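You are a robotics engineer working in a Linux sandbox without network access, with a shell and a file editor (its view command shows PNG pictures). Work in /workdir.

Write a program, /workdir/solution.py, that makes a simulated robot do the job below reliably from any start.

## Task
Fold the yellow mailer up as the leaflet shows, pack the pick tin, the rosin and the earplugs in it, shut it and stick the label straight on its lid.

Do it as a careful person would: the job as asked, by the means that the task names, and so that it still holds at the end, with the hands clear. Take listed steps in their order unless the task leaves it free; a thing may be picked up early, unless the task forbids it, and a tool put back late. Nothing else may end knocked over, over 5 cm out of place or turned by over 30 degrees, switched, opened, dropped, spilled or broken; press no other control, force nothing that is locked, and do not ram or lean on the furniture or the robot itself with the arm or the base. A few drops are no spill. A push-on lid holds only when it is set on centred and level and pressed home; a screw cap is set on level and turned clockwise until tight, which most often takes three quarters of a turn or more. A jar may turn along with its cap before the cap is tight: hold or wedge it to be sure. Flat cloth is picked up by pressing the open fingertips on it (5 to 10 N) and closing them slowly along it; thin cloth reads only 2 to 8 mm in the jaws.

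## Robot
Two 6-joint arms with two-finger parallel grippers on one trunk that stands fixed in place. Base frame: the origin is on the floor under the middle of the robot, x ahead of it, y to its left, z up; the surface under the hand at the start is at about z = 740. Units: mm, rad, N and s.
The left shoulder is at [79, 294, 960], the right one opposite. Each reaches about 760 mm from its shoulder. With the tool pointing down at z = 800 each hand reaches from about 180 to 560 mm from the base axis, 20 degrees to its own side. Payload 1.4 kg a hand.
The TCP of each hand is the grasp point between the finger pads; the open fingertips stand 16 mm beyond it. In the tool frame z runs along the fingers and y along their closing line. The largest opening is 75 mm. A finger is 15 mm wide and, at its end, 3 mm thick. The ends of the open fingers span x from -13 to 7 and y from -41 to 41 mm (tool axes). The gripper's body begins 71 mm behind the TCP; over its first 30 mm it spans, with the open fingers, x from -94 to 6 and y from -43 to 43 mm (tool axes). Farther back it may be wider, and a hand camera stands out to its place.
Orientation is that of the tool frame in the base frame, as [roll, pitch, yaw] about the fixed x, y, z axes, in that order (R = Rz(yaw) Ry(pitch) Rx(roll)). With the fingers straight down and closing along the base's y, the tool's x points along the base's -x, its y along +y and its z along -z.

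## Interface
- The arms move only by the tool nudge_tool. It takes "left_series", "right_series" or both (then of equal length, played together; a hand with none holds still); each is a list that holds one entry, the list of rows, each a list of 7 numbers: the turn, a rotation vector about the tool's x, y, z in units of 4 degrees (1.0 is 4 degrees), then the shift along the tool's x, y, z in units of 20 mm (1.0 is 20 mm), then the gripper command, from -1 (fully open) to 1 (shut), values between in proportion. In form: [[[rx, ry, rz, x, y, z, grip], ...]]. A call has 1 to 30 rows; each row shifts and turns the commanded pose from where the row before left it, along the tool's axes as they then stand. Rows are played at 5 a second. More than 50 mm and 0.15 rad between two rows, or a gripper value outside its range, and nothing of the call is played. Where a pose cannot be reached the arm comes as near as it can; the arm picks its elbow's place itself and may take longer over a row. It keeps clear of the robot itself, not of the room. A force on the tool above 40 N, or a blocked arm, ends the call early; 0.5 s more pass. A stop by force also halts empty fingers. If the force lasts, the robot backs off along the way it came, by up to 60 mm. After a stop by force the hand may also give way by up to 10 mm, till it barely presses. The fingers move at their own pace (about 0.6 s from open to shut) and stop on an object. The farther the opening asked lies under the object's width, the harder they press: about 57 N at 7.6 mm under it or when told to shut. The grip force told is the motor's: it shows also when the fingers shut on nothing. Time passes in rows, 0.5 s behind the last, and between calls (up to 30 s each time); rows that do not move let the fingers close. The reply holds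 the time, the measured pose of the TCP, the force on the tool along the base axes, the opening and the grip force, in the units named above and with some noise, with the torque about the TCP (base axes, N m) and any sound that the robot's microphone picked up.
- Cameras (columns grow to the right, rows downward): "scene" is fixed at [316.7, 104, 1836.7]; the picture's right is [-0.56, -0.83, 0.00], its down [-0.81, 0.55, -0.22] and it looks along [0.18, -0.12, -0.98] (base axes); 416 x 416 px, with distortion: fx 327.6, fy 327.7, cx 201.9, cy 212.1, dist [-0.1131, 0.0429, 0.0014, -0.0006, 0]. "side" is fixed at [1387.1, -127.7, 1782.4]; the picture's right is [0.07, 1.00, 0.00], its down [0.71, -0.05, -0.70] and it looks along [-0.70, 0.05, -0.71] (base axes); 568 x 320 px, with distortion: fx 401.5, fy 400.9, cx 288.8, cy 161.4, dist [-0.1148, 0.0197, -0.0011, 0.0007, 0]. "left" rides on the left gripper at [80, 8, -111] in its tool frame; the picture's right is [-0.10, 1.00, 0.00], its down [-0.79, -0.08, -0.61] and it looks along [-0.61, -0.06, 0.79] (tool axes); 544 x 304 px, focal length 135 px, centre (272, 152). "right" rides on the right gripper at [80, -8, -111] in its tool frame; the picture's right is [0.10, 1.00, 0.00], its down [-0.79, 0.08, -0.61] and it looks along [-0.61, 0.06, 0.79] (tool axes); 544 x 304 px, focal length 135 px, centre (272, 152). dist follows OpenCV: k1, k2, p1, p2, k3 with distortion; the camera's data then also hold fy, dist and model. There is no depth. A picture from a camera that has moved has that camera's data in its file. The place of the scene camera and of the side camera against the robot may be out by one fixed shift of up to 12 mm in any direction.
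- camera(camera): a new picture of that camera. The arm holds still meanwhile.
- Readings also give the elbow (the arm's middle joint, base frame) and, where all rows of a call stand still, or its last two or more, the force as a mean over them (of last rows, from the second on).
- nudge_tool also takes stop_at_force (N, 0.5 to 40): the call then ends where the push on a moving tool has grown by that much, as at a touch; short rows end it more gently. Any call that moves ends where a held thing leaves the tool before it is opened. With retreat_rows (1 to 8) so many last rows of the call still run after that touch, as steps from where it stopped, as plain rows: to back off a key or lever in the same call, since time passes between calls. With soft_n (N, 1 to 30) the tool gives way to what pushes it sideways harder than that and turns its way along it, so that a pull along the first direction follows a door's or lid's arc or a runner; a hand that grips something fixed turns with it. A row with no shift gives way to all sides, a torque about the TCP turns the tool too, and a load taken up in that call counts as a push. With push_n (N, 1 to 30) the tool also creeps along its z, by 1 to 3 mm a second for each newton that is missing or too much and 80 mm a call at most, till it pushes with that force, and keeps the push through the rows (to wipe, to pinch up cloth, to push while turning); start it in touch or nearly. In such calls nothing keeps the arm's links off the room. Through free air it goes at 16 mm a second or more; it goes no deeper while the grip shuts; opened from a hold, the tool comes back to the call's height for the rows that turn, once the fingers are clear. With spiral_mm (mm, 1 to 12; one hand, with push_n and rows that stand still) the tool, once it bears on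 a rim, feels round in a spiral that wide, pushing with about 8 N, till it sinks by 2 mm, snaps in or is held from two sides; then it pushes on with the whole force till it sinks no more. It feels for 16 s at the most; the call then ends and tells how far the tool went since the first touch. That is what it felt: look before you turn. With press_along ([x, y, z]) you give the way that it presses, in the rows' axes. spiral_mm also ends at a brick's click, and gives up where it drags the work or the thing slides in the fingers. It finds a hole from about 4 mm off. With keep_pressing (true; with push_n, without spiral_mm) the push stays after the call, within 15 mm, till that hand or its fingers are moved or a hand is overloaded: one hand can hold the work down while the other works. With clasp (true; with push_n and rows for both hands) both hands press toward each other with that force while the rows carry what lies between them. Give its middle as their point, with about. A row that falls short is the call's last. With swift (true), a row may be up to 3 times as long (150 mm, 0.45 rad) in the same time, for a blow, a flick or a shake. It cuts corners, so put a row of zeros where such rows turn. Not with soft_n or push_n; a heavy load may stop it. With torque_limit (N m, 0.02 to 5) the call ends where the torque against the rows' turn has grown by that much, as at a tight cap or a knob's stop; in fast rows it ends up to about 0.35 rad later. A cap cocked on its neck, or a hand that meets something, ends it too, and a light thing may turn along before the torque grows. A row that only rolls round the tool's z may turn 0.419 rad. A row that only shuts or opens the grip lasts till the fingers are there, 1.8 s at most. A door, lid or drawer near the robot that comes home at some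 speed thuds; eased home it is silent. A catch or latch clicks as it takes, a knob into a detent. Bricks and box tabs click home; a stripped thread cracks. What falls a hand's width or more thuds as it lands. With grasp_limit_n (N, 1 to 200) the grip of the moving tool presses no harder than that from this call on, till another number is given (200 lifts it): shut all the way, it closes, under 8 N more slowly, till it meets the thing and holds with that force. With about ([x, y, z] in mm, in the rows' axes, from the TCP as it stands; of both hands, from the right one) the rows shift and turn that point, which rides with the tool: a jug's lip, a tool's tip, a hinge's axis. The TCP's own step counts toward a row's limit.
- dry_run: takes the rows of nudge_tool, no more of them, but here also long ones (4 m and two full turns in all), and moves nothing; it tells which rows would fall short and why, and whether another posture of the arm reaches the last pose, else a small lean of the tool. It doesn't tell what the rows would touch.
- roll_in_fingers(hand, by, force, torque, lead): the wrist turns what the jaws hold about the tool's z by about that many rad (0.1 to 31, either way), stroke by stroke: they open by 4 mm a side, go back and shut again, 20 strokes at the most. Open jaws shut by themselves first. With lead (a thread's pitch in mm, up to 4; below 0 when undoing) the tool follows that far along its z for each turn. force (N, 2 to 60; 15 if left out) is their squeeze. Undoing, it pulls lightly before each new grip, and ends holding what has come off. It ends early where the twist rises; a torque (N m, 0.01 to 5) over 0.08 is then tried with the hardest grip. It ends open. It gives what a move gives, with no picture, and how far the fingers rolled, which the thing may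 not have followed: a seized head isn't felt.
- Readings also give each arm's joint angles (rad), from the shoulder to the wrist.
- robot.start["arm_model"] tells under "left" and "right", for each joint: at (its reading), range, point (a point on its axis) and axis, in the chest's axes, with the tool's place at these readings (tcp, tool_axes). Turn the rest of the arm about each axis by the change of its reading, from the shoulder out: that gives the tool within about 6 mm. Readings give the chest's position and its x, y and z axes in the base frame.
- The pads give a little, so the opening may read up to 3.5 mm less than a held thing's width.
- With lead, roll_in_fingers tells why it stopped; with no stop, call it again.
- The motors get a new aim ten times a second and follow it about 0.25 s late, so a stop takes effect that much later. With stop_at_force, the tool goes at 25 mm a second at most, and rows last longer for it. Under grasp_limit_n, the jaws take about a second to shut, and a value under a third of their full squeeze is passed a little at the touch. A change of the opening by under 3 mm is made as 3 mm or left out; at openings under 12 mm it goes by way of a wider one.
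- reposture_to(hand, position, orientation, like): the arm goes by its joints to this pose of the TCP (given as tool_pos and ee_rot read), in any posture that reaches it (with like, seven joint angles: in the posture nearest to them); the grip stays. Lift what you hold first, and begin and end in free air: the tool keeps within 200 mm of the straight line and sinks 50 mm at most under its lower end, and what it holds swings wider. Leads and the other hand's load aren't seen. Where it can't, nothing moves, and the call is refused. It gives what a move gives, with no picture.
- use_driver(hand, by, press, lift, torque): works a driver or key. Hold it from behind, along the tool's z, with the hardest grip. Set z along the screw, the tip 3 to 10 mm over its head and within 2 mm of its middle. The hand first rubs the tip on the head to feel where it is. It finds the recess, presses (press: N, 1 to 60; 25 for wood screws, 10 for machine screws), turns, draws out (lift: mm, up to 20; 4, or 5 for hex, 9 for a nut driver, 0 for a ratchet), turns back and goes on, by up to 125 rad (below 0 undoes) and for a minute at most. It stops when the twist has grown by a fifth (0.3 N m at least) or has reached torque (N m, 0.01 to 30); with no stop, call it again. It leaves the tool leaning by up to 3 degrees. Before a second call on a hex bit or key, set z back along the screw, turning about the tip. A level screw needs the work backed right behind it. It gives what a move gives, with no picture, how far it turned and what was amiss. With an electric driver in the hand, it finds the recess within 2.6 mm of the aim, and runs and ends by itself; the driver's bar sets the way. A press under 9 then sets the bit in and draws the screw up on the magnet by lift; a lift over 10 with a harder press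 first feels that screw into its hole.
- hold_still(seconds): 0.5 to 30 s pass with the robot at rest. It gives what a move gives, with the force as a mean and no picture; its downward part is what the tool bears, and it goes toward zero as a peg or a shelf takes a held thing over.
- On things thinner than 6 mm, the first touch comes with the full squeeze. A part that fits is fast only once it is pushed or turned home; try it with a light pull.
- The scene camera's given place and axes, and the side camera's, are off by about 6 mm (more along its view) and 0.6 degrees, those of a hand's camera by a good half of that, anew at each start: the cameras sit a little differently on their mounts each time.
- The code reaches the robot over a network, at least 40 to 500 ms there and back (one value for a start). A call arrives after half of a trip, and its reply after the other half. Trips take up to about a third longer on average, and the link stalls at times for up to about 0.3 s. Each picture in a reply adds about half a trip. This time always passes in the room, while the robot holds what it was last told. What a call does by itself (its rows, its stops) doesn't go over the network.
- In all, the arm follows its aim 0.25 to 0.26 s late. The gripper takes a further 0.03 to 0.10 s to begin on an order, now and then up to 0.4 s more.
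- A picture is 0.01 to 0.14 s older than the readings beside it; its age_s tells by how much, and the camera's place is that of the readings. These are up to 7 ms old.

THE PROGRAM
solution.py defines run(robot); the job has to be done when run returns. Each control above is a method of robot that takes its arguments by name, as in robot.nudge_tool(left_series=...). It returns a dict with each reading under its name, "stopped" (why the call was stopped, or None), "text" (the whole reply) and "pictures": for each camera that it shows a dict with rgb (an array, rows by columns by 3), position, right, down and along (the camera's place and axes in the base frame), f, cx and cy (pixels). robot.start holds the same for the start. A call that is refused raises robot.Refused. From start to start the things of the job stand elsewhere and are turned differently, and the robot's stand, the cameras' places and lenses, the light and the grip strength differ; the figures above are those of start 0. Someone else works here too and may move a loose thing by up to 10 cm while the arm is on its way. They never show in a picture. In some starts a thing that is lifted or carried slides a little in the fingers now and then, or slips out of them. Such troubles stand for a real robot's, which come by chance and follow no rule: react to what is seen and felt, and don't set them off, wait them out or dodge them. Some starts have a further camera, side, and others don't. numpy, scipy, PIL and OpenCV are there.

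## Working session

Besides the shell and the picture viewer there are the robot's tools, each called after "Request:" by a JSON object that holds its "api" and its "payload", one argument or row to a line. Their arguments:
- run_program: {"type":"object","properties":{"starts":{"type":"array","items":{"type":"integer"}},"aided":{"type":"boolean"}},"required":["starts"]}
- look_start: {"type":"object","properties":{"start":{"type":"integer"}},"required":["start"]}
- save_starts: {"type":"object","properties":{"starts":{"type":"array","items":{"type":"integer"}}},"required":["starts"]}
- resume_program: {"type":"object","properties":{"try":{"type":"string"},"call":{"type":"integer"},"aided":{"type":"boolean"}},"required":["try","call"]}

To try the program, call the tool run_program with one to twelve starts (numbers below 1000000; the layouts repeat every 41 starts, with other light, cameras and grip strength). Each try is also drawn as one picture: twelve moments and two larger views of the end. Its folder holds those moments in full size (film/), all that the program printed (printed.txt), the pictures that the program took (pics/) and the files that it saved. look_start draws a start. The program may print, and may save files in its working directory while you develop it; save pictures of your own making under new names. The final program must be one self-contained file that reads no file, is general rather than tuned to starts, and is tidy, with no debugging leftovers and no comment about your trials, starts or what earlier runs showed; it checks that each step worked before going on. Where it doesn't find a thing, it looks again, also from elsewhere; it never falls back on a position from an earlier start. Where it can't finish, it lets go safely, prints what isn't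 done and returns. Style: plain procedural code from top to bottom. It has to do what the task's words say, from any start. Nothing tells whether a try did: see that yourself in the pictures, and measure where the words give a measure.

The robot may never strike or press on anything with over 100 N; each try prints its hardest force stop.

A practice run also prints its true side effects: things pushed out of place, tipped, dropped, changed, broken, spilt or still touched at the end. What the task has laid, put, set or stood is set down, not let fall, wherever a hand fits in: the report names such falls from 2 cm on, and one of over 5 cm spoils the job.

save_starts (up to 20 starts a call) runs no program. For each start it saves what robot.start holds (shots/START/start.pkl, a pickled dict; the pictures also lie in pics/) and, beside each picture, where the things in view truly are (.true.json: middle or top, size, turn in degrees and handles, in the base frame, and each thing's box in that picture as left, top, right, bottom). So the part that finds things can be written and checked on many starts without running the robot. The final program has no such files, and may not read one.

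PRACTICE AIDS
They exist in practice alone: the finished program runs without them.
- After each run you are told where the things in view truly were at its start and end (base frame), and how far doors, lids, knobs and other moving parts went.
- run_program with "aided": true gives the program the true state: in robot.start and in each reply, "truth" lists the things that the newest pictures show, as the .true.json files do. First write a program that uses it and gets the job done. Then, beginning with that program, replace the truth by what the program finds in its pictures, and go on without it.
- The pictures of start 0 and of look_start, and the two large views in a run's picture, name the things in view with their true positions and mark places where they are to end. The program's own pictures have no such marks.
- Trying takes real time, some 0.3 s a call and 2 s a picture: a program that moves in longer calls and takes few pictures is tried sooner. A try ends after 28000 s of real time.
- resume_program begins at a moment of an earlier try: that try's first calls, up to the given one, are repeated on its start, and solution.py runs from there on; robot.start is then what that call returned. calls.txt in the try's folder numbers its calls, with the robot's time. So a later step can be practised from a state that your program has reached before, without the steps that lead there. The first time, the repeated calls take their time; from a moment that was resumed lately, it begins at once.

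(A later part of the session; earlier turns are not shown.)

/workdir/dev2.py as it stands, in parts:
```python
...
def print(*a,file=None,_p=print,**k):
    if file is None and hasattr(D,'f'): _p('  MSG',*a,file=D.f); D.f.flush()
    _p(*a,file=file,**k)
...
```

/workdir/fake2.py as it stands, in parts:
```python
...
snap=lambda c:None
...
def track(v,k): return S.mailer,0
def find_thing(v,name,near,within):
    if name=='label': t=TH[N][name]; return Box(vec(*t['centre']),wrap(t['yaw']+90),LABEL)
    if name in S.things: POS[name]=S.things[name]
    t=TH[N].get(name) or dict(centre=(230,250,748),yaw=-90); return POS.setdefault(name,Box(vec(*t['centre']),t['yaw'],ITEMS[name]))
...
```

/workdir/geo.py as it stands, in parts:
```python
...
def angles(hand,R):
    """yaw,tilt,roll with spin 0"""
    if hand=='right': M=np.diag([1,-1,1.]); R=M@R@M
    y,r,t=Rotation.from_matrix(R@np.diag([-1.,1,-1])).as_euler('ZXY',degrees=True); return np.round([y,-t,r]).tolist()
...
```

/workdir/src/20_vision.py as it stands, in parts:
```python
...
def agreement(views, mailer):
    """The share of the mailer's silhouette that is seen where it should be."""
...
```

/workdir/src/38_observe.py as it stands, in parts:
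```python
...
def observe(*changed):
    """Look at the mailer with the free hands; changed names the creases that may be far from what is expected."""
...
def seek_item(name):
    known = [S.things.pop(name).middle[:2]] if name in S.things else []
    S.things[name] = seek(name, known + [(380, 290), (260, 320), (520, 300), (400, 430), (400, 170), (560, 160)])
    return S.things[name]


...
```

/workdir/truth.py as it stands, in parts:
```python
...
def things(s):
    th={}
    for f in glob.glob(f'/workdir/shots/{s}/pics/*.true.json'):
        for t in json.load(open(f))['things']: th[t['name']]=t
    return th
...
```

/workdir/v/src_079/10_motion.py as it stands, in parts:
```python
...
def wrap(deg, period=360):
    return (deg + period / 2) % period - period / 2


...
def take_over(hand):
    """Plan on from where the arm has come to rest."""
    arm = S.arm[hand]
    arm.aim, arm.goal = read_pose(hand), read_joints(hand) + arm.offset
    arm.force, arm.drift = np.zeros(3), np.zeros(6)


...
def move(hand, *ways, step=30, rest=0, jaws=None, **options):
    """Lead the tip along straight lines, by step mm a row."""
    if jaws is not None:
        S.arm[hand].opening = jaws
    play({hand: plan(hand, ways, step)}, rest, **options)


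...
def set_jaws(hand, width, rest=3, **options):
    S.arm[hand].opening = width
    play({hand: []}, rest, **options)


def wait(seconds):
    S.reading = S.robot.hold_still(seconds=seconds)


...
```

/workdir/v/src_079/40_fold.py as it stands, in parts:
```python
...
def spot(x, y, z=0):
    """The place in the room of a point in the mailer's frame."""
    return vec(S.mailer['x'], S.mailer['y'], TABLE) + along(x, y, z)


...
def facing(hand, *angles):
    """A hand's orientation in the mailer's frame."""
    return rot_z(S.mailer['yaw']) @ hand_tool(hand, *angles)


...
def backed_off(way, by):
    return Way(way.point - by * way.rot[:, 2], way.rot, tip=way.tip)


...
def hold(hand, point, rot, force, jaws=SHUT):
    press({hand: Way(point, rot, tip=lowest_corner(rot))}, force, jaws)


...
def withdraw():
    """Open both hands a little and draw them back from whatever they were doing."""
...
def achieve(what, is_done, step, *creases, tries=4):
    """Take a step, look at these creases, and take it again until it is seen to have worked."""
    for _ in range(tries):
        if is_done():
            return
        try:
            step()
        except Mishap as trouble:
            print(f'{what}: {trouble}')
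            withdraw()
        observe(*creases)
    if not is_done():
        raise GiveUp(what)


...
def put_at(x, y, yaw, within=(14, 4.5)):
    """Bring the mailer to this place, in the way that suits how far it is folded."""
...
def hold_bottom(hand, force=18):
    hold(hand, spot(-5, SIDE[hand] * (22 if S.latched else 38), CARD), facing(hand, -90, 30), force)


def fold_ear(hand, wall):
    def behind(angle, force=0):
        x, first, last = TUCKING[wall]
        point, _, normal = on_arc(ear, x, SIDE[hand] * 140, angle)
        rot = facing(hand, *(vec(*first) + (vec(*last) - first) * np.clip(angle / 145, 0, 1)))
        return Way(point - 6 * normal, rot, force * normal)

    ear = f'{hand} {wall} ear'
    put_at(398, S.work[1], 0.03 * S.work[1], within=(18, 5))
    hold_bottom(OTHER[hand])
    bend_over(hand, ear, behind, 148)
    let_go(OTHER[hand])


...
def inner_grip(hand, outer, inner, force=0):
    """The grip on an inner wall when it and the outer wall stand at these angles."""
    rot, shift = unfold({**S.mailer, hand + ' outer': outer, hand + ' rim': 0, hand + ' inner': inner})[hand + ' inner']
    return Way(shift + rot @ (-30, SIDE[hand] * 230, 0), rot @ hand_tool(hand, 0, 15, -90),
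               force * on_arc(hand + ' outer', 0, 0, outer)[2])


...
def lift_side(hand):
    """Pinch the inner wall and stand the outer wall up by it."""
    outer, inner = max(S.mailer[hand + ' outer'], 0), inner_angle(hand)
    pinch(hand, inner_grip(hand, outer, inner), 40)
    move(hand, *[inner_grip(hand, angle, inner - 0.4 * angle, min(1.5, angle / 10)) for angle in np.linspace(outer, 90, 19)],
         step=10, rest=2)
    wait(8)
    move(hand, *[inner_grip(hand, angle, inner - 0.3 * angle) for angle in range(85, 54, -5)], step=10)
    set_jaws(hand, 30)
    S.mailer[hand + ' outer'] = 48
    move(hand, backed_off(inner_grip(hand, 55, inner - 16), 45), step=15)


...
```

```bash
cd /workdir && cat src/50_pack.py src/60_lid.py src/70_label.py src/90_run.py
```

```text
# ---------------------------------------------------------------- packing

PACKED = {'rosin': (3, -32, 0), 'earplugs': (3, 32, 0), 'pick tin': (3, 0, 17)}   # the tin lies on the other two
PADS = vec(-1, 0, 10)                                                            # what a flat thing is held by


def gap_between(box, other):
    corners = corners_of(box)
    return box_distance(np.linspace(corners, np.roll(corners, -1, axis=0), 12), other).min()


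def push_item(name, x, y):
    """Slide an item over the table under a fingertip, first sideways and then forward or back."""
    box = seek_item(name)
    top = box.middle + box.size[2] / 2 * UP
    hold('left', top, tool(0, np.clip((top[0] - 330) / 10, -12, 12)), 5)
    for corner in (vec(top[0], y, top[2]), vec(x, y, top[2])):
        before, S.arm['left'].holding = S.arm['left'].holding, S.arm['left'].holding._replace(point=corner)
        move('left', S.arm['left'].holding._replace(force=2 * unit(corner - before.point) - 5 * UP), step=10, rest=1)
    let_go('left')
    S.things[name] = box._replace(middle=vec(x, y, box.middle[2]))


def make_room():
    """Put the items in a row, out of the blank's way and with room for the fingers between them."""
    def is_handy(name):
        box = S.things[name]
        return (corners_of(box)[:, 1].min() > S.work[1] + 300 and 290 < box.middle[0] < 580
                and all(gap_between(box, S.things[other]) > 18 for other in ITEMS if other != name))

    row = max(S.work[1] + 358, placed(S.mailer, EDGE_PANEL, EDGE_POINT)[:, 1].max() + 65)
    for name in ITEMS:
        seek_item(name)
    for _ in range(9):
        lanes = dict(zip(sorted(ITEMS, key=lambda name: S.things[name].middle[0]), (320, 430, 535)))
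        shifts = {name: vec(lanes[name], row) - S.things[name].middle[:2] for name in lanes if not is_handy(name)}
        shifts = {name: shift for name, shift in shifts.items() if np.hypot(*shift) > 12}
        if not shifts:
            return
        name = max(shifts, key=lambda name: lanes[name] * np.sign(shifts[name][0]))
        push_item(name, lanes[name], row)
        for name in ITEMS:
            seek_item(name)


def item_grip(box):
    """A grip across an item with the hand leaning as it must in the box."""
    point = box.middle + (10.5 - box.size[2] / 2) * UP
    for slack, half_turn in itertools.product((2, 8), (0, 180)):
        grip = Way(point, tool(wrap(box.yaw + half_turn), 28), tip=PADS)
        postures = [joints_for('left', way, slack=slack) for way in (grip, raised(grip, 70))]
        if all(q is not None for q in postures) and room('left', postures, ('table', *ITEMS)).min() > 5:
            return grip
    raise Mishap('the item lies where it cannot be gripped')


def pick_up(name):
    box, width = seek_item(name), ITEMS[name][1]
    for _ in range(4):
        travel('left', raised(item_grip(box), 55), min(OPEN, width + 24), rest=1)
        settle('left')
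        before, box = box, find_thing([snap('left')], name, box.middle * (1, 1, 0) + TABLE * UP, 40) or seek_item(name)
        if np.linalg.norm(box.middle - before.middle) < 6:
            break
    grip = item_grip(box)
    move('left', raised(grip, 25), grip, step=8, rest=1)
    settle('left')
    set_jaws('left', SHUT, rest=6, grasp_limit_n=14)
    del S.things[name]
    move('left', raised(grip, 30), step=8, rest=1)
    S.arm['left'].load = [(*(PADS + rot_y(28) @ (x, y * width / 4, 2)), 14) for x in (-36, -12, 12, 36) for y in (-1, 1)]


def pack(name):
    def is_held():
        return abs(opening('left') - width + 1) < 4.5

    width = ITEMS[name][1]
    pick_up(name)
    x, y, z = PACKED[name]
    place = Way(spot(x, y, CARD + z + 10.5), facing('left', 0, 28), tip=PADS)
    if is_held():
        travel('left', raised(place, 92 - z), rest=1)
        settle('left')
        snap('left')
    if not is_held():
        raise Mishap(f'the {name} is not in the fingers')
    move('left', raised(place, 8), step=10)
    move('left', raised(place, 0, down=1.5), step=3, rest=2)
    set_jaws('left', width + 12, grasp_limit_n=200)
    S.arm['left'].load = []
    move('left', raised(place, 10), raised(place, 95 - z), step=12)
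    S.packed.append(name)


# ---------------------------------------------------------------- the lid

def tuck_grip(hand, lid, tuck, down=0):
    rot, shift = unfold({**S.mailer, 'lid': lid, 'tuck': tuck})['tuck']
    return Way(shift + rot @ (292, SIDE[hand] * 62, 0), rot @ rot_z(-SIDE[hand] * 22) @ hand_tool(hand, roll=-90), -down * UP)


def hold_tuck(hand):
    pinch(hand, tuck_grip(hand, S.mailer['lid'], S.mailer['tuck']), 45)
    move(hand, tuck_grip(hand, S.mailer['lid'], S.mailer['tuck'], 4), rest=1)


def release_tuck(hand):
    grip = tuck_grip(hand, S.mailer['lid'], S.mailer['tuck'])
    move(hand, grip, rest=1)
    set_jaws(hand, 30, rest=2)
    move(hand, backed_off(grip, 60), step=15)


def fold_wing(hand):
    def behind(angle, force=0):
        point, _, normal = on_arc(hand + ' wing', 183, SIDE[hand] * 139, angle)
        rot = facing(hand, *(vec(-3, 6, -56) + vec(18, 15, -4) * np.clip(angle / 145, 0, 1)))
        return Way(point - 6 * normal, rot, force * normal)

    hold_tuck(OTHER[hand])
    bend_over(hand, hand + ' wing', behind, 150)
    release_tuck(OTHER[hand])


def bend_tuck():
    hold_tuck('left')
    lid = S.mailer['lid']
    move('left', *[tuck_grip('left', lid - 0.07 * angle, angle, 4) for angle in np.linspace(S.mailer['tuck'], 92, 13)],
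         step=10, rest=2)
    wait(10)
    move('left', *[tuck_grip('left', lid, angle, 2) for angle in np.linspace(86, 50, 6)], step=10)
    S.mailer['tuck'] = 50
    release_tuck('left')


def lid_tool(lean):
    return rot_z(S.mailer['yaw']) @ rot_y(-lean) @ hand_tool('left', -90, 48)


def astride_lid(lid, tuck, lean, jaws, down=3, off=CARD / 2):
    """Jaws round the fold between lid and tuck flap, the near fingertip on the flap."""
    point = on_panel('tuck', 288, 5, -off, {**S.mailer, 'lid': lid, 'tuck': tuck})
    return Way(point, lid_tool(lean), -down * UP, TIP + (5, -jaws / 2, 0), jaws)


def far_on_lid(lid, lean, jaws, down):
    point = on_panel('lid', 212, 5, -CARD / 2, {**S.mailer, 'lid': lid})
    return Way(point, lid_tool(lean), -down * UP, TIP + (5, jaws / 2, 0), jaws)


def shut_lid():
    """Fold the tuck flap against the lid, swing both into the box, let the flap spring out and press the lid down."""
    lid, tuck, upright = S.mailer['lid'], S.mailer['tuck'], 90 - S.mailer['back']
    travel('left', astride_lid(lid, tuck, 0, 70, 0, off=25), 70)
    move('left', astride_lid(lid, tuck, 0, 70, 0), step=6, rest=1)
    move('left', *[astride_lid(*between, 0, 70) for between in np.linspace((lid, tuck), (upright + 10, 120), 12)], step=10, rest=2)
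    move('left', *[astride_lid(upright + 10, 120, 0, jaws) for jaws in (60, 50, 42, 36)], rest=2)
    move('left', *[astride_lid(upright + angle, 120, 0.55 * (angle - 10), 36) for angle in range(14, 67, 4)], step=10, rest=2)
    snap('right')
    move('left', *[far_on_lid(upright + angle, lean, jaws, 3) for angle, lean, jaws in np.linspace((66, 30, 36), (74, 18, 74), 5)],
         step=10, rest=2)
    snap('right')
    move('left', *[far_on_lid(upright + angle, 15, 74, 3) for angle in range(78, 91, 4)], far_on_lid(upright + 90, 15, 74, 12),
         step=10, rest=2)
    move('left', far_on_lid(upright + 90, 15, 74, 0), far_on_lid(upright + 30, 15, 74, 0), step=15)
    S.mailer.update({'back': 89, 'front': 89, 'lid': 91, 'tuck': 90, 'left wing': 91, 'right wing': 91})


# ---------------------------------------------------------------- the label

LABEL_PLACE = (0, -20)      # its middle in the mailer's frame
TOP = HEIGHT + 1            # of the shut lid


def label_tool(yaw):
    return tool(yaw, 40, 0, 90)


def peel_label():
    """Lift the end that stands out over the feeder with the lower finger, pinch it and draw the label off."""
    def under(angle, jaws=34):
        point = S.label.middle + rot_z(S.label.yaw) @ (-15 - 30 * cos(angle), 0, 30 * sin(angle))
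        return Way(point, label_tool(S.label.yaw), tip=vec(0, -jaws / 2, -2), jaws=jaws)

    seek_label()
    travel('right', backed_off(under(-14), 45), 34, rest=1)
    snap('right')
    move('right', under(-14), step=8, rest=1)
    settle('right')
    move('right', *map(under, range(-8, 51, 6)), step=4, rest=1)
    settle('right')
    move('right', *[under(50, jaws) for jaws in (28, 22, 16, 10, 5, 0)], rest=4)
    grip = under(50, 0)
    move('right', *[grip._replace(point=grip.point + rot_z(S.label.yaw) @ (ahead, 0, up))
                    for ahead, up in ((2, 12), (10, 30), (22, 50), (24, 90))], step=4, rest=1)
    del S.things['label']
    S.arm['right'].load = [(x, 0, z, 16) for x in (-18, 18) for z in (30, 55, 80)]


def lay_label():
    """Set the label's far end on the lid, lay the rest down behind it and slip the fingers off."""
    def laying(back, height, jaws=SHUT):
        point = spot(LABEL_PLACE[0] + LABEL[0] / 2 - back, LABEL_PLACE[1], TOP + height)
        return Way(point, label_tool(S.mailer['yaw']), tip=vec(0, -jaws / 2, 28), jaws=jaws)

    travel('right', laying(35, 90))
    move('right', laying(35, 60), step=8, rest=1)
    settle('right')
    snap('left')
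    move('right', laying(35, 46), laying(52, 27), laying(57, 12), laying(60, 1), step=4, rest=2)
    snap('left')
    S.arm['right'].load = []
    hold('left', spot(28, -8, TOP), facing('left', -75, 42), 12)
    move('right', *[laying(60, 1, jaws) for jaws in (8, 16, 24)], rest=2)
    move('right', laying(70, -1, 24), laying(95, -2, 24), laying(120, 1, 24), step=4, rest=1)
    travel('right', lookout('right'))
    let_go('left')
    for x in (0, -30):
        hold('left', spot(LABEL_PLACE[0] + x, LABEL_PLACE[1], TOP), facing('left', -75, 30), 10)
        let_go('left')
    S.labelled = True


# ---------------------------------------------------------------- the job

def prepare():
    survey()
    seek_label()
    S.work = np.clip(S.mailer['x'], 345, 385), max(corners_of(S.things['feeder'])[:, 1].max() + 330, 0)
    travel('right', home('right'))
    make_room()
    observe()


def raise_walls():
    for wall in ('back', 'front'):
        achieve(f'raising the {wall} wall', lambda: S.mailer[wall] > 70, lambda: raise_wall(wall),
                wall, f'{RAISING[wall][0]} {wall} ear', tries=5)


def fold_ears():
    for hand, wall in itertools.product(HANDS, ('back', 'front')):
        ear = f'{hand} {wall} ear'
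        achieve(f'folding in the {ear}', lambda: S.mailer[ear] > 72, lambda: fold_ear(hand, wall), ear, wall)
    for wall in ('back', 'front'):
        achieve(f'straightening the {wall} wall', lambda: S.mailer[wall] > 79, lambda: straighten(wall), wall)


def fold_sides():
    for hand in HANDS:
        achieve(f'folding the {hand} side', lambda: hand in S.latched, lambda: fold_side(hand),
                hand + ' outer', hand + ' inner', tries=8)


def pack_items():
    put_at(385, 10, 0, within=(25, 6))
    for name in PACKED:
        achieve(f'packing the {name}', lambda: name in S.packed, lambda: pack(name))


def shut_box():
    for hand in HANDS:
        achieve(f'folding the {hand} wing', lambda: S.mailer[hand + ' wing'] > 78, lambda: fold_wing(hand), hand + ' wing')
    achieve('bending the tuck flap', lambda: S.mailer['tuck'] > 30, bend_tuck, 'tuck')
    achieve('shutting the lid', lambda: S.mailer['lid'] > 85, shut_lid, 'lid', 'tuck')


def label_box():
    put_at(380, -30, 26, within=(20, 7))
    peel_label()
    lay_label()
    observe()


STEPS = prepare, raise_walls, fold_ears, fold_sides, pack_items, shut_box, label_box
```

```bash
cd /workdir && cat lib.py dev2.py fake2.py fk.sh o.sh mont.py tr.py
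```

```text
import glob
for _f in sorted(glob.glob('/workdir/src/*.py')): exec(compile(open(_f).read(),_f,'exec'))
import pickle,time,sys
def offline(s=0):
    begin(SimpleNamespace(start=pickle.load(open(f'/workdir/shots/{s}/start.pkl','rb'))))
np.set_printoptions(suppress=True,precision=1,linewidth=200)
import types
_m=sys.modules['waymod']=types.ModuleType('waymod'); _m.Way=Way; Way.__module__='waymod'
_m.Box=Box; Box.__module__='waymod'
exec(open('/workdir/lib.py').read())
import traceback,os,copy
D=SimpleNamespace(trace=[],n=0,log=[],truth={},t0=time.time(),tag='',off=None,stage=0,cheat=True,k=0)
SHORT=lambda t:t.replace('yellow mailer ','')
class Wrap:
    def __init__(s,r): s._r=r; s.start=r.start; s.Refused=r.Refused
    def __getattr__(s,k):
        f=getattr(s._r,k)
        def g(**a):
            r=f(**a); D.n+=1
            for t in r.get('truth') or []: D.truth[SHORT(t['name'])]=dict(t,n=D.n)
            if k=='camera':
                D.log.append(dict(n=D.n,cam=a['camera'],pic=r['pictures'][a['camera']],reading={x:y for x,y in S.reading.items() if x not in('pictures','truth','text')},truth=copy.deepcopy(D.truth),arm=copy.deepcopy(S.arm),mailer=dict(getattr(S,'mailer',{})),things=dict(S.things),tag=D.tag,by=sys._getframe(2).f_code.co_name,off=D.off))
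            elif k!='dry_run':
                try: D.trace.append(dict(n=D.n,t=r['time'],st=stack(),m=true_mailer() if D.off else None,fresh=[SHORT(t['name']) for t in r.get('truth') or []],tilt=D.truth.get('yellow mailer',{}).get('tilt'),z=D.truth.get('yellow mailer',{}).get('centre',[0,0,0])[2],model=dict(getattr(S,'mailer',{})),things={x:D.truth[x] for x in (*ITEMS,'label') if x in D.truth},
                    **{h:dict(q=np.array(r[h+'_joint angles'])[JOINTS]+S.arm[h].offset,goal=S.arm[h].goal,want=S.arm[h].force,f=r.get(h+'_mean force',r[h+'_contact_force']),o=r[h+'_opening'],g=r[h+'_grip_force']) for h in HANDS}))
                except Exception as e: P('trace',repr(e))
                odd=[l[:150] for l in r['text'].split('\n') if l and not l.startswith(('left_','right_','time','chest','stops so','stopped in','left joints','right joints','truth'))]
                if odd or (r['stopped'] and 'held thing' not in r['stopped']): P('  !',D.n,stack(),(r['stopped'] or '')[:90],odd)
            return r
        return g
def stack():
    return '>'.join(f'{f.name}:{f.lineno}' for f in traceback.extract_stack() if '/src/' in f.filename and f.filename.split('/')[-1][:2] not in('10','90') and f.name not in('achieve',))
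def P(*a):
    print(*[np.round(x,1).tolist() if isinstance(x,(np.ndarray,float)) else x for x in a],file=D.f); D.f.flush()
def mark(name):
    pickle.dump(({k:v for k,v in S.__dict__.items() if k!='robot'},D.n,D.truth,D.off,D.stage),open(f'mark_{D.n}.pkl','wb')); P(f'== {D.n} t{S.reading["time"]:.0f} r{time.time()-D.t0:.0f}',name)
def tname(k):
    if k in('front','back'): return k+' wall'
    if k in('lid','tuck'): return k.replace('tuck','tuck flap')
    return k.replace('outer','outer wall').replace('inner','inner wall').replace('rim','wall top').replace('wing','lid wing')
def to_cal(p,off=None):
    c0,c1,a=off or D.off; p=vec(*p); return np.r_[c1+(rot_z(a)@np.r_[p[:2]-c0,0])[:2],p[2:]]
def true_mailer(truth=None,off=None,base=None):
    truth=truth or D.truth; m=dict(base or S.mailer)
    for k in CREASES:
        v=truth.get(tname(k),{}).get('now')
        if v is not None: m[k]=v
    t=truth['yellow mailer']; c,yaw=vec(*t['centre']),t['yaw']+90; l=truth.get('lid')
    if l and l.get('n',0)>t.get('n',0) and l['now']>60:
        a=l['axis']; yaw=np.degrees(np.arctan2(a[0],-a[1])); c=vec(*l['pivot'])-rot_z(yaw)@(59+74*cos(m['back']),0,0)
    p=to_cal(c,off); m.update(x=p[0],y=p[1],yaw=wrap(yaw+(off or D.off)[2])); return m
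AB=lambda k:''.join(w[0] for w in k.split()).upper() if ' ' in k else k
def state(m,ks=None): return f"({m['x']:.0f},{m['y']:.0f},{m['yaw']:.1f}) "+' '.join(f'{AB(k)}{m[k]:.0f}' for k in (ks or CREASES) if ks or abs(m[k])>6)
def thing_error(name,box):
    t=D.truth.get(name)
    return '' if not t else f"{name} {np.round(box.middle[:2]).tolist()} yaw {box.yaw:.0f} err {np.round(box.middle[:2]-to_cal(t['centre'])[:2],1).tolist()} {wrap(box.yaw-t['yaw']-D.off[2]-90*(name=='label'),180):.1f}"
_survey,_observe,_achieve,_seek,_put_at=survey,observe,achieve,seek,put_at
def survey():
    _survey(); t=D.truth.get('yellow mailer')
    if t: D.off=(vec(*t['centre'][:2]),pose()[:2],wrap(S.mailer['yaw']-t['yaw']-90)); P('cal',pose(),'off',D.off[1]-D.off[0],D.off[2])
    mark('surveyed')
def observe(*ks):
    expected=dict(S.mailer); D.tag=','.join(ks); r=_observe(*ks); D.tag=''
    if D.off:
        m=true_mailer(base=expected); bad=' '.join(f'{AB(k)}{S.mailer[k]-m[k]:+.0f}' for k in m if abs(S.mailer[k]-m[k])>(2.5 if k in'xy' else 1.5 if k=='yaw' else 6))
        P('   T',state(m),'tilt%s'%D.truth['yellow mailer'].get('tilt') if D.truth['yellow mailer'].get('tilt') else '','| err',bad)
        if D.cheat: S.mailer=m
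    else: P('   V',state(S.mailer))
    return r
def seek(name,*a):
    b=_seek(name,*a)
    if D.off and (name=='label' or D.stage>0 or name not in D.__dict__): P('   saw',thing_error(name,b)); D.__dict__[name]=1
    return b
def achieve(what,is_done,step,*a,**k):
    def marked(): mark(what); step()
    return _achieve(what,is_done,marked,*a,**k)
def print(*a,file=None,_p=print,**k):
    if file is None and hasattr(D,'f'): _p('  MSG',*a,file=D.f); D.f.flush()
    _p(*a,file=file,**k)
def where_things():
    m=true_mailer(); out=[]
    for k in (*ITEMS,'label'):
        t=D.truth.get(k)
        if t: out.append(f"{k} {np.round(rot_z(-m['yaw'])@(to_cal(t['centre'])-(m['x'],m['y'],TABLE))).tolist()} yaw {wrap(t['yaw']+D.off[2]+90*(k=='label')-m['yaw'],180):.1f} tilt {t.get('tilt')}")
    P('   '+'; '.join(out))
def full(res=None,cheat=True,upto=99,then=None):
    def run(robot):
        D.f=open('out.txt','w'); D.cheat=cheat
        if res:
            st,D.n,D.truth,D.off,D.stage=pickle.load(open(glob.glob(f'/workdir/runs/{res[0]}*')[0]+f'/mark_{res[1]}.pkl','rb')); S.__dict__.update(st); S.robot=Wrap(robot)
        else:
            begin(Wrap(robot))
            for t in robot.start.get('truth') or []: D.truth[SHORT(t['name'])]=dict(t,n=0)
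        try:
            if then: then()
            else:
                for D.stage in range(D.stage,min(upto,len(STEPS))):
                    if D.stage: mark('stage '+STEPS[D.stage].__name__)
                    STEPS[D.stage]()
                    if D.off and D.stage>=4: where_things()
        except Exception as e: P('FAILED',repr(e),'>'.join(f'{f.name}:{f.lineno}' for f in traceback.extract_tb(e.__traceback__)[1:]))
        finally:
            pickle.dump(D.log,open('log.pkl','wb')); pickle.dump((D.trace,S.arm),open('trace.pkl','wb')); P('end call',D.n,'t',round(S.reading['time']),'real',round(time.time()-D.t0),'cpu',round(time.process_time()))
    return run
def load_mark(run,call):
    st,D.n,D.truth,D.off,D.stage=pickle.load(open(glob.glob(f'/workdir/runs/{run}*')[0]+f'/mark_{call}.pkl','rb')); S.__dict__.update(st)
def gaps(h,q):
    c,r=balls_at(h,q); c=c[0]; o,ro=balls_at(OTHER[h],S.arm[OTHER[h]].goal); g={'arm':(cdist(c,o[0])-ro).min(1)-r,'card':card_distance(c,S.mailer)-r,'table':c[:,2]-TABLE-r}
    g.update({k:box_distance(c,b)-r for k,b in S.things.items()}); return {k:(round(v.min()),int(v.argmin()),np.round(c[v.argmin()]).tolist()) for k,v in g.items() if v.min()<30}
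"""python fake2.py N..: whole job on a perfect-tracking stand-in; reports reach failures and tight gaps"""
import os,sys
_d=f'/tmp/fk{os.getpid()}'; os.makedirs(_d,exist_ok=True); os.chdir(_d)
exec(open('/workdir/dev2.py').read())
TH=pickle.load(open('/workdir/v/things.pkl','rb'))
class Fake:
    Refused=Exception
    def __init__(s,n): s.start=pickle.load(open(f'/workdir/shots/{n}/start.pkl','rb'))
    def __getattr__(s,k):
        def f(**a):
            r=dict(S.reading); r.update(stopped=None,text='click' if 'latch' in stack() else '',truth=[]); r['time']+=.7+a.get('seconds',0)+.2*max([len(v[0]) for x,v in a.items() if 'series' in x]+[0])
            for h in HANDS:
                q=S.arm[h].goal-S.arm[h].offset; j=np.zeros(7); j[JOINTS]=q; t,R,_=forward(h,q)
                r.update({h+'_joint angles':j,h+'_tool_pos':t,h+'_ee_rot':Rotation.from_matrix(R).as_euler('xyz'),h+'_contact_force':-np.array(S.arm[h].force),h+'_opening':max(2.1 if 'pack' not in stack() else ITEMS[[k for k in PACKED if k not in S.packed][0]][1],S.arm[h].opening)}); r.pop(h+'_mean force',None)
            return r
        return f
snap=lambda c:None
def survey():
    t=TH[N]['yellow mailer']; S.mailer=flat_mailer(*t['centre'][:2],wrap(t['yaw']+90))
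    for h in HANDS: swing(h,home(h))
def track(v,k): return S.mailer,0
def find_thing(v,name,near,within):
    if name=='label': t=TH[N][name]; return Box(vec(*t['centre']),wrap(t['yaw']+90),LABEL)
    if name in S.things: POS[name]=S.things[name]
    t=TH[N].get(name) or dict(centre=(230,250,748),yaw=-90); return POS.setdefault(name,Box(vec(*t['centre']),t['yaw'],ITEMS[name]))
_push=push_item
def push_item(name,x,y): _push(name,x,y); POS[name]=S.things[name]; G['pushes']=G.get('pushes',0)+1
_aim=aim_for
def aim_for(h,q,force,tip):
    c,r=balls_at(h,q); o,ro=balls_at(OTHER[h],S.arm[OTHER[h]].goal); st=stack(); key='>'.join(x.split(':')[0] for x in st.split('>')[:3])
    g={'arm':(cdist(c[0],o[0])-ro-r[:,None]).min()}
    for k,b in S.things.items():
        if not(k in ITEMS and('push_item' in st or 'pick_up' in st)) and not(k in('label','feeder') and 'peel' in st): g[k]=(box_distance(c[0],b)-r).min()
    g['forearm-card']=(card_distance(c[0,:17],S.mailer)-r[:17]).min()
    for k,v in g.items():
        if v<LIM and 'together' not in st: G[h[0]+' '+key+' '+k]=min(v,G.get(h[0]+' '+key+' '+k,99))
    return _aim(h,q,force,tip)
_jf=joints_for
def joints_for(h,way,near=None,slack=SLACK):
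    q=_jf(h,way,near,slack)
    if q is not None and sys._getframe(1).f_code.co_name=='plan':
        e=np.degrees(np.linalg.norm(to_vector(forward(h,q)[1].T@way.rot))); key='>'.join(x.split(':')[0] for x in stack().split('>')[:3])+' SLACK'
        if e>4: G[key]=max(e,G.get(key,0))
    return q
mark=lambda n:None; LIM=float(os.environ.get('LIM',4))
for N in map(int,sys.argv[1:]):
    S.__dict__.clear(); G={}; POS={}; D.stage=0; D.n=0; D.t0=time.time(); full()(Fake(N)); o=[l for l in open('out.txt').read().split('\n') if l and not l.startswith('   V') and 'click' not in l]
    print(N,np.round(S.work),'\n  '.join(l[:200] for l in o),'\n    ',{k:round(v) for k,v in G.items()},file=sys.stdout)
#!/bin/bash
# fk.sh "2 3" "8 9": offline job on two cores
(LIM=${LIM:--3} python fake2.py $1 > a.txt 2>&1 &  LIM=${LIM:--3} python fake2.py $2 > b.txt 2>&1; wait); cat a.txt b.txt | tr -d '\000' | grep -av "^ *$" | sed "s/'r raise_wall>pry arm': -9, 'l raise_wall>pry>lean arm': -9, //; s/'l [a-z_>]* forearm-card': -[0-9]*,\? \?//g" | cut -c1-250 | uniq
#!/bin/bash
d=$(ls -d /workdir/runs/* | tail -1); n=$(basename $d | cut -d_ -f1); for r in /workdir/runs/${n}_*; do echo "## $(basename $r)"; cut -c1-${1:-260} $r/out.txt; done
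"""mont.py run sel [t|m|v]: montage; sel = slice of the log or call numbers; overlay: truth, model before, vision"""
exec(open('/workdir/dev2.py').read())
def montage(sel,how='',cols=3,path='/workdir/v/m.png'):
    Ts=[]
    for e in sel:
        S.reading=e['reading']; S.arm=e['arm']; v=develop(e['cam'],e['pic']); im=(255*(e['pic']['rgb']/255)**.75).astype('u1').copy(); M=np.float32([[1,0,0],[0,1,0]])
        if e['cam'] in('side','scene'):
            m=e['mailer'] or dict(x=380,y=0); u=project(v,vec(m['x']+20,m['y'],800)); k=2.2*400/v.focus[0]*np.linalg.norm(v.place-(380,0,800))/1200
            M=np.float32([[k,0,272-k*u[0]],[0,k,152-k*u[1]]]); im=cv2.warpAffine(im,M,(544,304),flags=cv2.INTER_CUBIC)
        if how and e['mailer']:
            m=e['fit'] if how=='v' else true_mailer(e['truth'],e['off'],e['mailer']) if how=='t' else e['mailer']
            for u in outline_in(v,m)[2]@M[:,:2].T+M[:,2]:
                if 0<=u[0]<543 and 0<=u[1]<303: im[int(round(u[1])),int(round(u[0]))]=(0,0,255)
        cv2.putText(im,f"{e['n']} {e['cam']} {e['tag']}",(3,15),0,.5,(0,255,255)); Ts.append(im)
    n=cols if len(Ts)>4 or len(Ts)==3 else min(2,len(Ts))
    while len(Ts)%n: Ts.append(Ts[0]*0)
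    cv2.imwrite(path,np.vstack([np.hstack(Ts[i:i+n]) for i in range(0,len(Ts),n)])[...,::-1])
def load_log(run): return pickle.load(open(sorted(glob.glob(f'/workdir/runs/{run}*'))[0]+'/log.pkl','rb'))
if sys.argv[0].endswith('mont.py'):
    L=load_log(sys.argv[1]); a=sys.argv[2]
    montage(eval('L['+a+']') if ':' in a else [e for e in L if str(e['n']) in a.split(',')],(sys.argv+[''])[3])
"""tr.py run a b [creases]: per-call trace (tip in the true mailer's frame, miss to goal, force)"""
exec(open('/workdir/dev2.py').read())
T,S.arm=pickle.load(open(glob.glob(f'/workdir/runs/{sys.argv[1]}*')[0]+'/trace.pkl','rb')); a,b=map(int,sys.argv[2:4]); prev=None
I=lambda v:','.join(str(int(round(x))) for x in v)
for e in T:
    if a<=e['n']<=b:
        m=e['m']; R=rot_z(-m['yaw']); o=vec(m['x'],m['y'],TABLE); out=[str(e['n']),'>'.join(e['st'].split('>')[1:3] or [e['st']])[:30].ljust(30),f"({m['x']:.0f},{m['y']:.0f},{m['yaw']:.0f})"+(f"t{e['tilt']}" if e['tilt'] else '')+(f"z{e['z']-741:.0f}" if e['z']>742 else '')]
        out+=[f'{AB(k)}{m[k]:.0f}' for k in CREASES if (abs(m[k]-prev['m'][k])>1.5 if prev else abs(m[k])>3)]
        for h in HANDS:
            d=e[h]
            if prev is None or np.abs(d['q']-prev[h]['q']).max()>.002 or abs(d['o']-prev[h]['o'])>1:
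                t,r,_=forward(h,d['q']); g,gr,_=forward(h,d['goal']); p=t+r@TIP
                out.append(f"| {h[0]} {I(R@(p-o))} e{I(R@(p-g-gr@TIP))} r{np.degrees(np.linalg.norm(to_vector(r@gr.T))):.0f} F{I(-R@d['f'])} o{d['o']:.0f}")
        print(*out,file=sys.stdout); prev=e
```

```bash
cd /workdir && python - <<'EOF'
import re
def sub(f,a,b,n=1):
    s=open(f).read(); assert s.count(a)>=1,(f,a); open(f,'w').write(s.replace(a,b) if n==0 else s.replace(a,b,n))
F='src/40_fold.py'
sub(F,"""    hold(hand, spot(-5, SIDE[hand] * (22 if S.latched else 38), CARD), facing(hand, -90, 30), force)""",
"""    x, roll = (14, 12) if hand == 'left' else (-5, 0)
    hold(hand, spot(x, SIDE[hand] * (22 if S.latched else 38), CARD), facing(hand, -90, 30, roll), force)""")
sub(F,"""    move(hand, *[inner_grip(hand, angle, inner - 0.4 * angle, min(1.5, angle / 10)) for angle in np.linspace(outer, 90, 19)],
         step=10, rest=2)
    wait(8)
    move(hand, *[inner_grip(hand, angle, inner - 0.3 * angle) for angle in range(85, 54, -5)], step=10)
    set_jaws(hand, 30)
    S.mailer[hand + ' outer'] = 48
    move(hand, backed_off(inner_grip(hand, 55, inner - 16), 45), step=15)""",
"""    move(hand, *[inner_grip(hand, *angles, min(1.5, angles[0] / 10)) for angles in np.linspace((outer, inner), (90, 12), 19)],
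         step=10, rest=2)
    wait(8)
    move(hand, *[inner_grip(hand, *angles) for angles in np.linspace((85, 20), (55, 32), 7)], step=10)
    set_jaws(hand, 30)
    S.mailer.update({hand + ' outer': 48, hand + ' inner': 40})
    move(hand, backed_off(inner_grip(hand, 55, 32), 45), step=15)""")
sub(F,"""    put_at(398, S.work[1], 0.03 * S.work[1], within=(18, 5))
    hold_bottom(OTHER[hand])
    bend_over""","""    put_at(398 + S.work[1] * (-0.25 if wall == 'back' else 0.12), S.work[1], -1, within=(18, 4))
    hold_bottom(OTHER[hand])
    bend_over""")
sub(F,"""    for hand in HANDS:
        with contextlib.suppress(Mishap):
            take_over(hand)
            S.arm[hand].holding, S.arm[hand].load = None, []""","""    for hand in sorted(HANDS, key=lambda hand: S.arm[hand].holding is not None):
        with contextlib.suppress(Mishap):
            take_over(hand)
            S.arm[hand].holding, S.arm[hand].load = None, []""")
sub(F,"""        try:
            step()
        except Mishap as trouble:
            print(f'{what}: {trouble}')
            withdraw()
        observe(*creases)
    if not is_done():""","""        attempt(what, step)
        observe(*creases)
    if not is_done():""")
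sub(F,"""def achieve(what""","""def attempt(what, step):
    try:
        step()
    except Mishap as trouble:
        print(f'{what}: {trouble}')
        withdraw()


def achieve(what""")
sub('src/50_pack.py',"""        before, box = box, find_thing([snap('left')], name, box.middle * (1, 1, 0) + TABLE * UP, 40) or seek_item(name)
""","""        before, (box, exact) = box, find_thing(snap('left'), name, box.middle * (1, 1, 0) + TABLE * UP, 40)
        box = S.things[name] = box if exact else seek_item(name)
""")
sub('fake2.py',"def track(v,k): return S.mailer,0","def track(v,m,k): return S.mailer\ndef agreement(v,m): return 1")
sub('fake2.py',"return Box(vec(*t['centre']),wrap(t['yaw']+90),LABEL)","return Box(vec(*t['centre']),wrap(t['yaw']+90),LABEL),True")
sub('fake2.py',"Box(vec(*t['centre']),t['yaw'],ITEMS[name]))","Box(vec(*t['centre']),t['yaw'],ITEMS[name])),True")
EOF
ls runs | tail -12; cat tk.py; cat tkv.py
```

```text
075_start12
076_start12
077_start12
078_start12
079_start0
079_start12
079_start14
079_start2
079_start26
079_start3
079_start5
079_start7
"""tk.py runs..: tracker on logged observe pairs; prints errors"""
exec(open('/workdir/mont.py').read().split("if sys.argv[0]")[0])
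def pairs(run):
    L=load_log(run)
    for a,b in zip(L,L[1:]):
        if a['cam']=='left' and b['cam']=='right' and b['n']==a['n']+1 and a['off'] is not None and a['by'] in('observe','<listcomp>'):
            vs=[]
            for e in (a,b): S.reading=e['reading']; S.arm=e['arm']; vs.append(develop(e['cam'],e['pic']))
            c=next((e for e in L if e['n']==b['n']+1),b)
            yield a,b,vs,true_mailer(c['truth'],c['off'],c['mailer'])
if sys.argv[0].endswith('tk.py'):
  rng=np.random.default_rng(0); J=float(os.environ.get('J',0))
  for run in [os.path.basename(r) for p in sys.argv[1:] for r in sorted(glob.glob(f'/workdir/runs/{p}*'))]:
    out=[]; t0=time.time()
    for a,b,vs,m in pairs(run):
        ks=[k for k in a['tag'].split(',') if k]; m0=dict(a['mailer'])
        if J: m0['x']+=rng.uniform(-J,J); m0['y']+=rng.uniform(-J,J); m0['yaw']+=rng.uniform(-J,J)/5
        f=track(vs,m0,ks); q=agreement(vs,f)
        g=lambda m,k:m[k]+(m[k.replace('inner','rim')] if 'inner' in k else 0)
        out.append(f"{a['n']}:{q:.2f} "*1+' '.join(f'{AB(k)}{g(f,k)-g(m,k):+.0f}' for k in m if 'rim' not in k and (abs(g(f,k)-g(m,k))>(3 if k in'xy' else 1.5 if k=='yaw' else 5)) and not(k=='left wing' and k not in ks)))
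    if out: print(run,f'{(time.time()-t0)/len(out):.1f}s',' | '.join(o.strip() for o in out),file=sys.stdout)
exec(open('/workdir/tk.py').read().split("if sys.argv[0].endswith('tk.py')")[0])
sel=[]
for arg in sys.argv[1:]:
    run,ns=arg.split(':')
    for a,b,vs,m in pairs(run):
        if str(a['n']) in ns.split(','):
            ks=[k for k in a['tag'].split(',') if k]; p=search_place(vs,a['mailer']); f=track(vs,a['mailer'],ks); print(a['n'],'exp',state(a['mailer'],ks),'search',state(p,ks),'fit',state(f,ks),'true',state(m,ks),'misfit fit/true',sum(misfits(v,[f,m]) for v in vs),file=sys.stdout)
            for e in (a,b): e['fit']=f; sel.append(e)
Ts=[]
for e in sel:
    S.reading=e['reading']; S.arm=e['arm']; v=develop(e['cam'],e['pic']); u=project(v,vec(e['fit']['x'],e['fit']['y'],790)); k=1.7; M=np.float32([[k,0,200-k*u[0]],[0,k,170-k*u[1]]])
    im=(255*(e['pic']['rgb']/255)**.75).astype('u1'); im[v.votes==0]//=3; im=cv2.warpAffine(im,M,(400,380),flags=cv2.INTER_CUBIC)
    for w in outline_in(v,e['fit'])[2]@M[:,:2].T+M[:,2]: cv2.circle(im,(int(w[0]+.5),int(w[1]+.5)),0,(0,0,255))
    for w in match_outline(v,e['fit'],2.5)[2]@M[:,:2].T+M[:,2]: cv2.circle(im,(int(w[0]+.5),int(w[1]+.5)),0,(255,0,0))
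    cv2.putText(im,f"{e['n']} {e['tag']}",(3,15),0,.5,(0,255,255)); Ts.append(im)
while len(Ts)%4: Ts.append(Ts[0]*0)
cv2.imwrite('/workdir/v/m.png',np.vstack([np.hstack(Ts[i:i+4]) for i in range(0,len(Ts),4)])[...,::-1])
```

```bash
cd /workdir && cat runs/079_start26/out.txt | cut -c1-220; python mont.py 079_start26 "-18:" ; ls runs/079_start26 | head -50
```

```text
cal [432.2, -26.1, -33.3] off [-11.8, -6.1] -0.3
== 38 t75 r64 surveyed
   saw label [445.0, -300.0] yaw -29 err [-3.1, 1.7] -0.4
   saw rosin [550.0, 384.0] yaw -25 err [-9.0, 5.8] -0.7
   saw earplugs [461.0, 279.0] yaw 87 err [-3.5, -0.3] -1.2
   saw pick tin [350.0, 302.0] yaw -79 err [-9.2, 11.6] -1.8
   T (432,-26,-33.3)   | err 
== 125 t176 r163 stage raise_walls
== 125 t176 r163 raising the back wall
   T (401,91,8.7)   | err x-13 y+3 yaw+9
   T (390,96,18.7)   | err 
   T (390,96,18.7) LBE47  | err 
   T (375,95,14.7) back81 LBE12 LW-14  | err LW+14
== 198 t313 r373 raising the front wall
   T (379,95,23.7) back81 LBE12 LW-14  | err 
   T (379,95,23.7) back79 LBE12 LW-14 RFE42  | err 
   T (383,94,24.7) front85 back78 LBE12 LW-14  | err 
== 252 t420 r528 stage fold_ears
== 252 t420 r528 folding in the left back ear
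   T (399,97,7.7) front85 back78 LBE12 LW-14  | err 
   T (399,97,7.7) front84 back67 LBE83 LW-14  | err 
== 280 t480 r614 folding in the left front ear
   T (408,93,2.7) front85 back67 LFE14 LBE83 LW-14  | err front-10 LFE+73
== 295 t524 r675 folding in the left front ear
   T (409,93,2.7) front78 back67 LFE89 LBE83 LW-14  | err 
== 310 t566 r735 folding in the right back ear
  ! 315 fold_ear:287>bend_over:266 stopped in row 2 (right hand): the force on the tool passed its limit at 40 N (the reading []
  MSG folding in the right back ear: stopped in row 2 (right hand): the force on the tool passed its limit at 40 N (the readings are from after the stop); the commanded pose is now the measured one
  ! 320 withdraw:73 stopped in row 6 (right hand): the force on the tool passed its limit at 40 N (the reading []
   T (401,105,2.7) front78 back67 LFE88 LBE83 LW-14  | err y+3
== 326 t596 r775 folding in the right back ear
   T (401,105,2.7) front78 back62 LFE88 LBE83 LW-14 RBE85  | err y+3
== 341 t639 r829 folding in the right front ear
   T (401,105,2.7) front77 back62 LFE88 LBE83 LW-14 RFE86 RBE85  | err y+3
== 356 t684 r887 straightening the back wall
   T (403,105,1.7) front77 back81 LFE88 LBE83 LW-13 RFE86 RBE85  | err 
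== 369 t713 r921 straightening the front wall
   T (403,105,1.7) front85 back81 LFE88 LBE83 LW-13 RFE86 RBE85  | err front-8
== 382 t743 r958 stage fold_sides
== 382 t743 r958 folding the left side
   T (403,106,1.7) front85 back81 LFE88 LBE83 LW-13 LI52 RFE86 RBE85  | err 
== 409 t792 r1025 folding the left side
   T (404,106,1.7) front85 back80 LFE89 LBE83 LW-13 LO48 LI38 RFE86 RBE85  | err 
== 431 t837 r1089 folding the left side
   T (405,106,1.7) front85 back82 LFE89 LBE83 LW-13 LO51 LR42 LI71 RFE86 RBE85  | err y+5 LO+12 LR+48 LI+15
== 481 t942 r1263 folding the left side
  ! 496 fold_side:381>latch:363  ['heard: click, click']
   T (404,105,1.7) front88 back87 LFE90 LBE90 LW-13 LO90 LR90 LI90 RFE85 RBE85  | err y+5 LBE-6
== 508 t1001 r1363 folding the right side
   T (358,120,-2.3) front88 back87 lid-7 LFE90 LBE90 LW-13 LO90 LR90 LI90 RFE85 RBE85 RI12  | err x+52 y+4 yaw+3 RI+11
== 534 t1050 r1444 folding the right side
   T (403,96,2.7) front88 back88 LFE90 LBE90 LW-13 LO90 LR88 LI91 RFE85 RBE85 RI12  | err y+5 lid-7
   T (358,111,-1.3) front88 back87 lid-7 LFE90 LBE90 LW-13 LO90 LR88 LI91 RFE85 RBE85 RR8 RI52  | err x+48 y+6 yaw+4 lid+6
== 566 t1108 r1530 folding the right side
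   T (407,97,1.7) front88 back88 LFE90 LBE90 LW-13 LO90 LR87 LI92 RFE85 RBE85 RR8 RI51  | err y+5 lid-7
  ! 591 fold_side:383>lift_side:331  ['right hand out of reach, approached as far as the arm can: row 18 (row 18: the arm would meet the other arm; short by 4.0 mm and 0.017 rad)']
  MSG folding the right side: a pose was out of reach
  ! 593 withdraw:73  ['left hand out of reach, approached as far as the arm can: row 1 (row 1: the arm would meet the other arm; short by 8.0 mm and 0.0 rad)']
  ! 595 observe:13>travel:126 stopped in row 2 (left hand): the force on the tool passed its limit at 40 N (the readings ['left hand out of reach, approached as far as the arm can: row 1 (row 1: the arm would meet the ot
FAILED Mishap('stopped in row 2 (left hand): the force on the tool passed its limit at 40 N (the readings are from after the stop); the commanded pose is now the measured one') fold_sides:30>achieve:64>achieve:86>observe
end call 596 t 1156 real 1605 cpu 18
calls.txt
film
film.png
log.pkl
mark_125.pkl
mark_198.pkl
mark_252.pkl
mark_280.pkl
mark_295.pkl
mark_310.pkl
mark_326.pkl
mark_341.pkl
mark_356.pkl
mark_369.pkl
mark_38.pkl
mark_382.pkl
mark_409.pkl
mark_431.pkl
mark_481.pkl
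mark_508.pkl
mark_534.pkl
mark_566.pkl
out.txt
pics
printed.txt
solution.py
```

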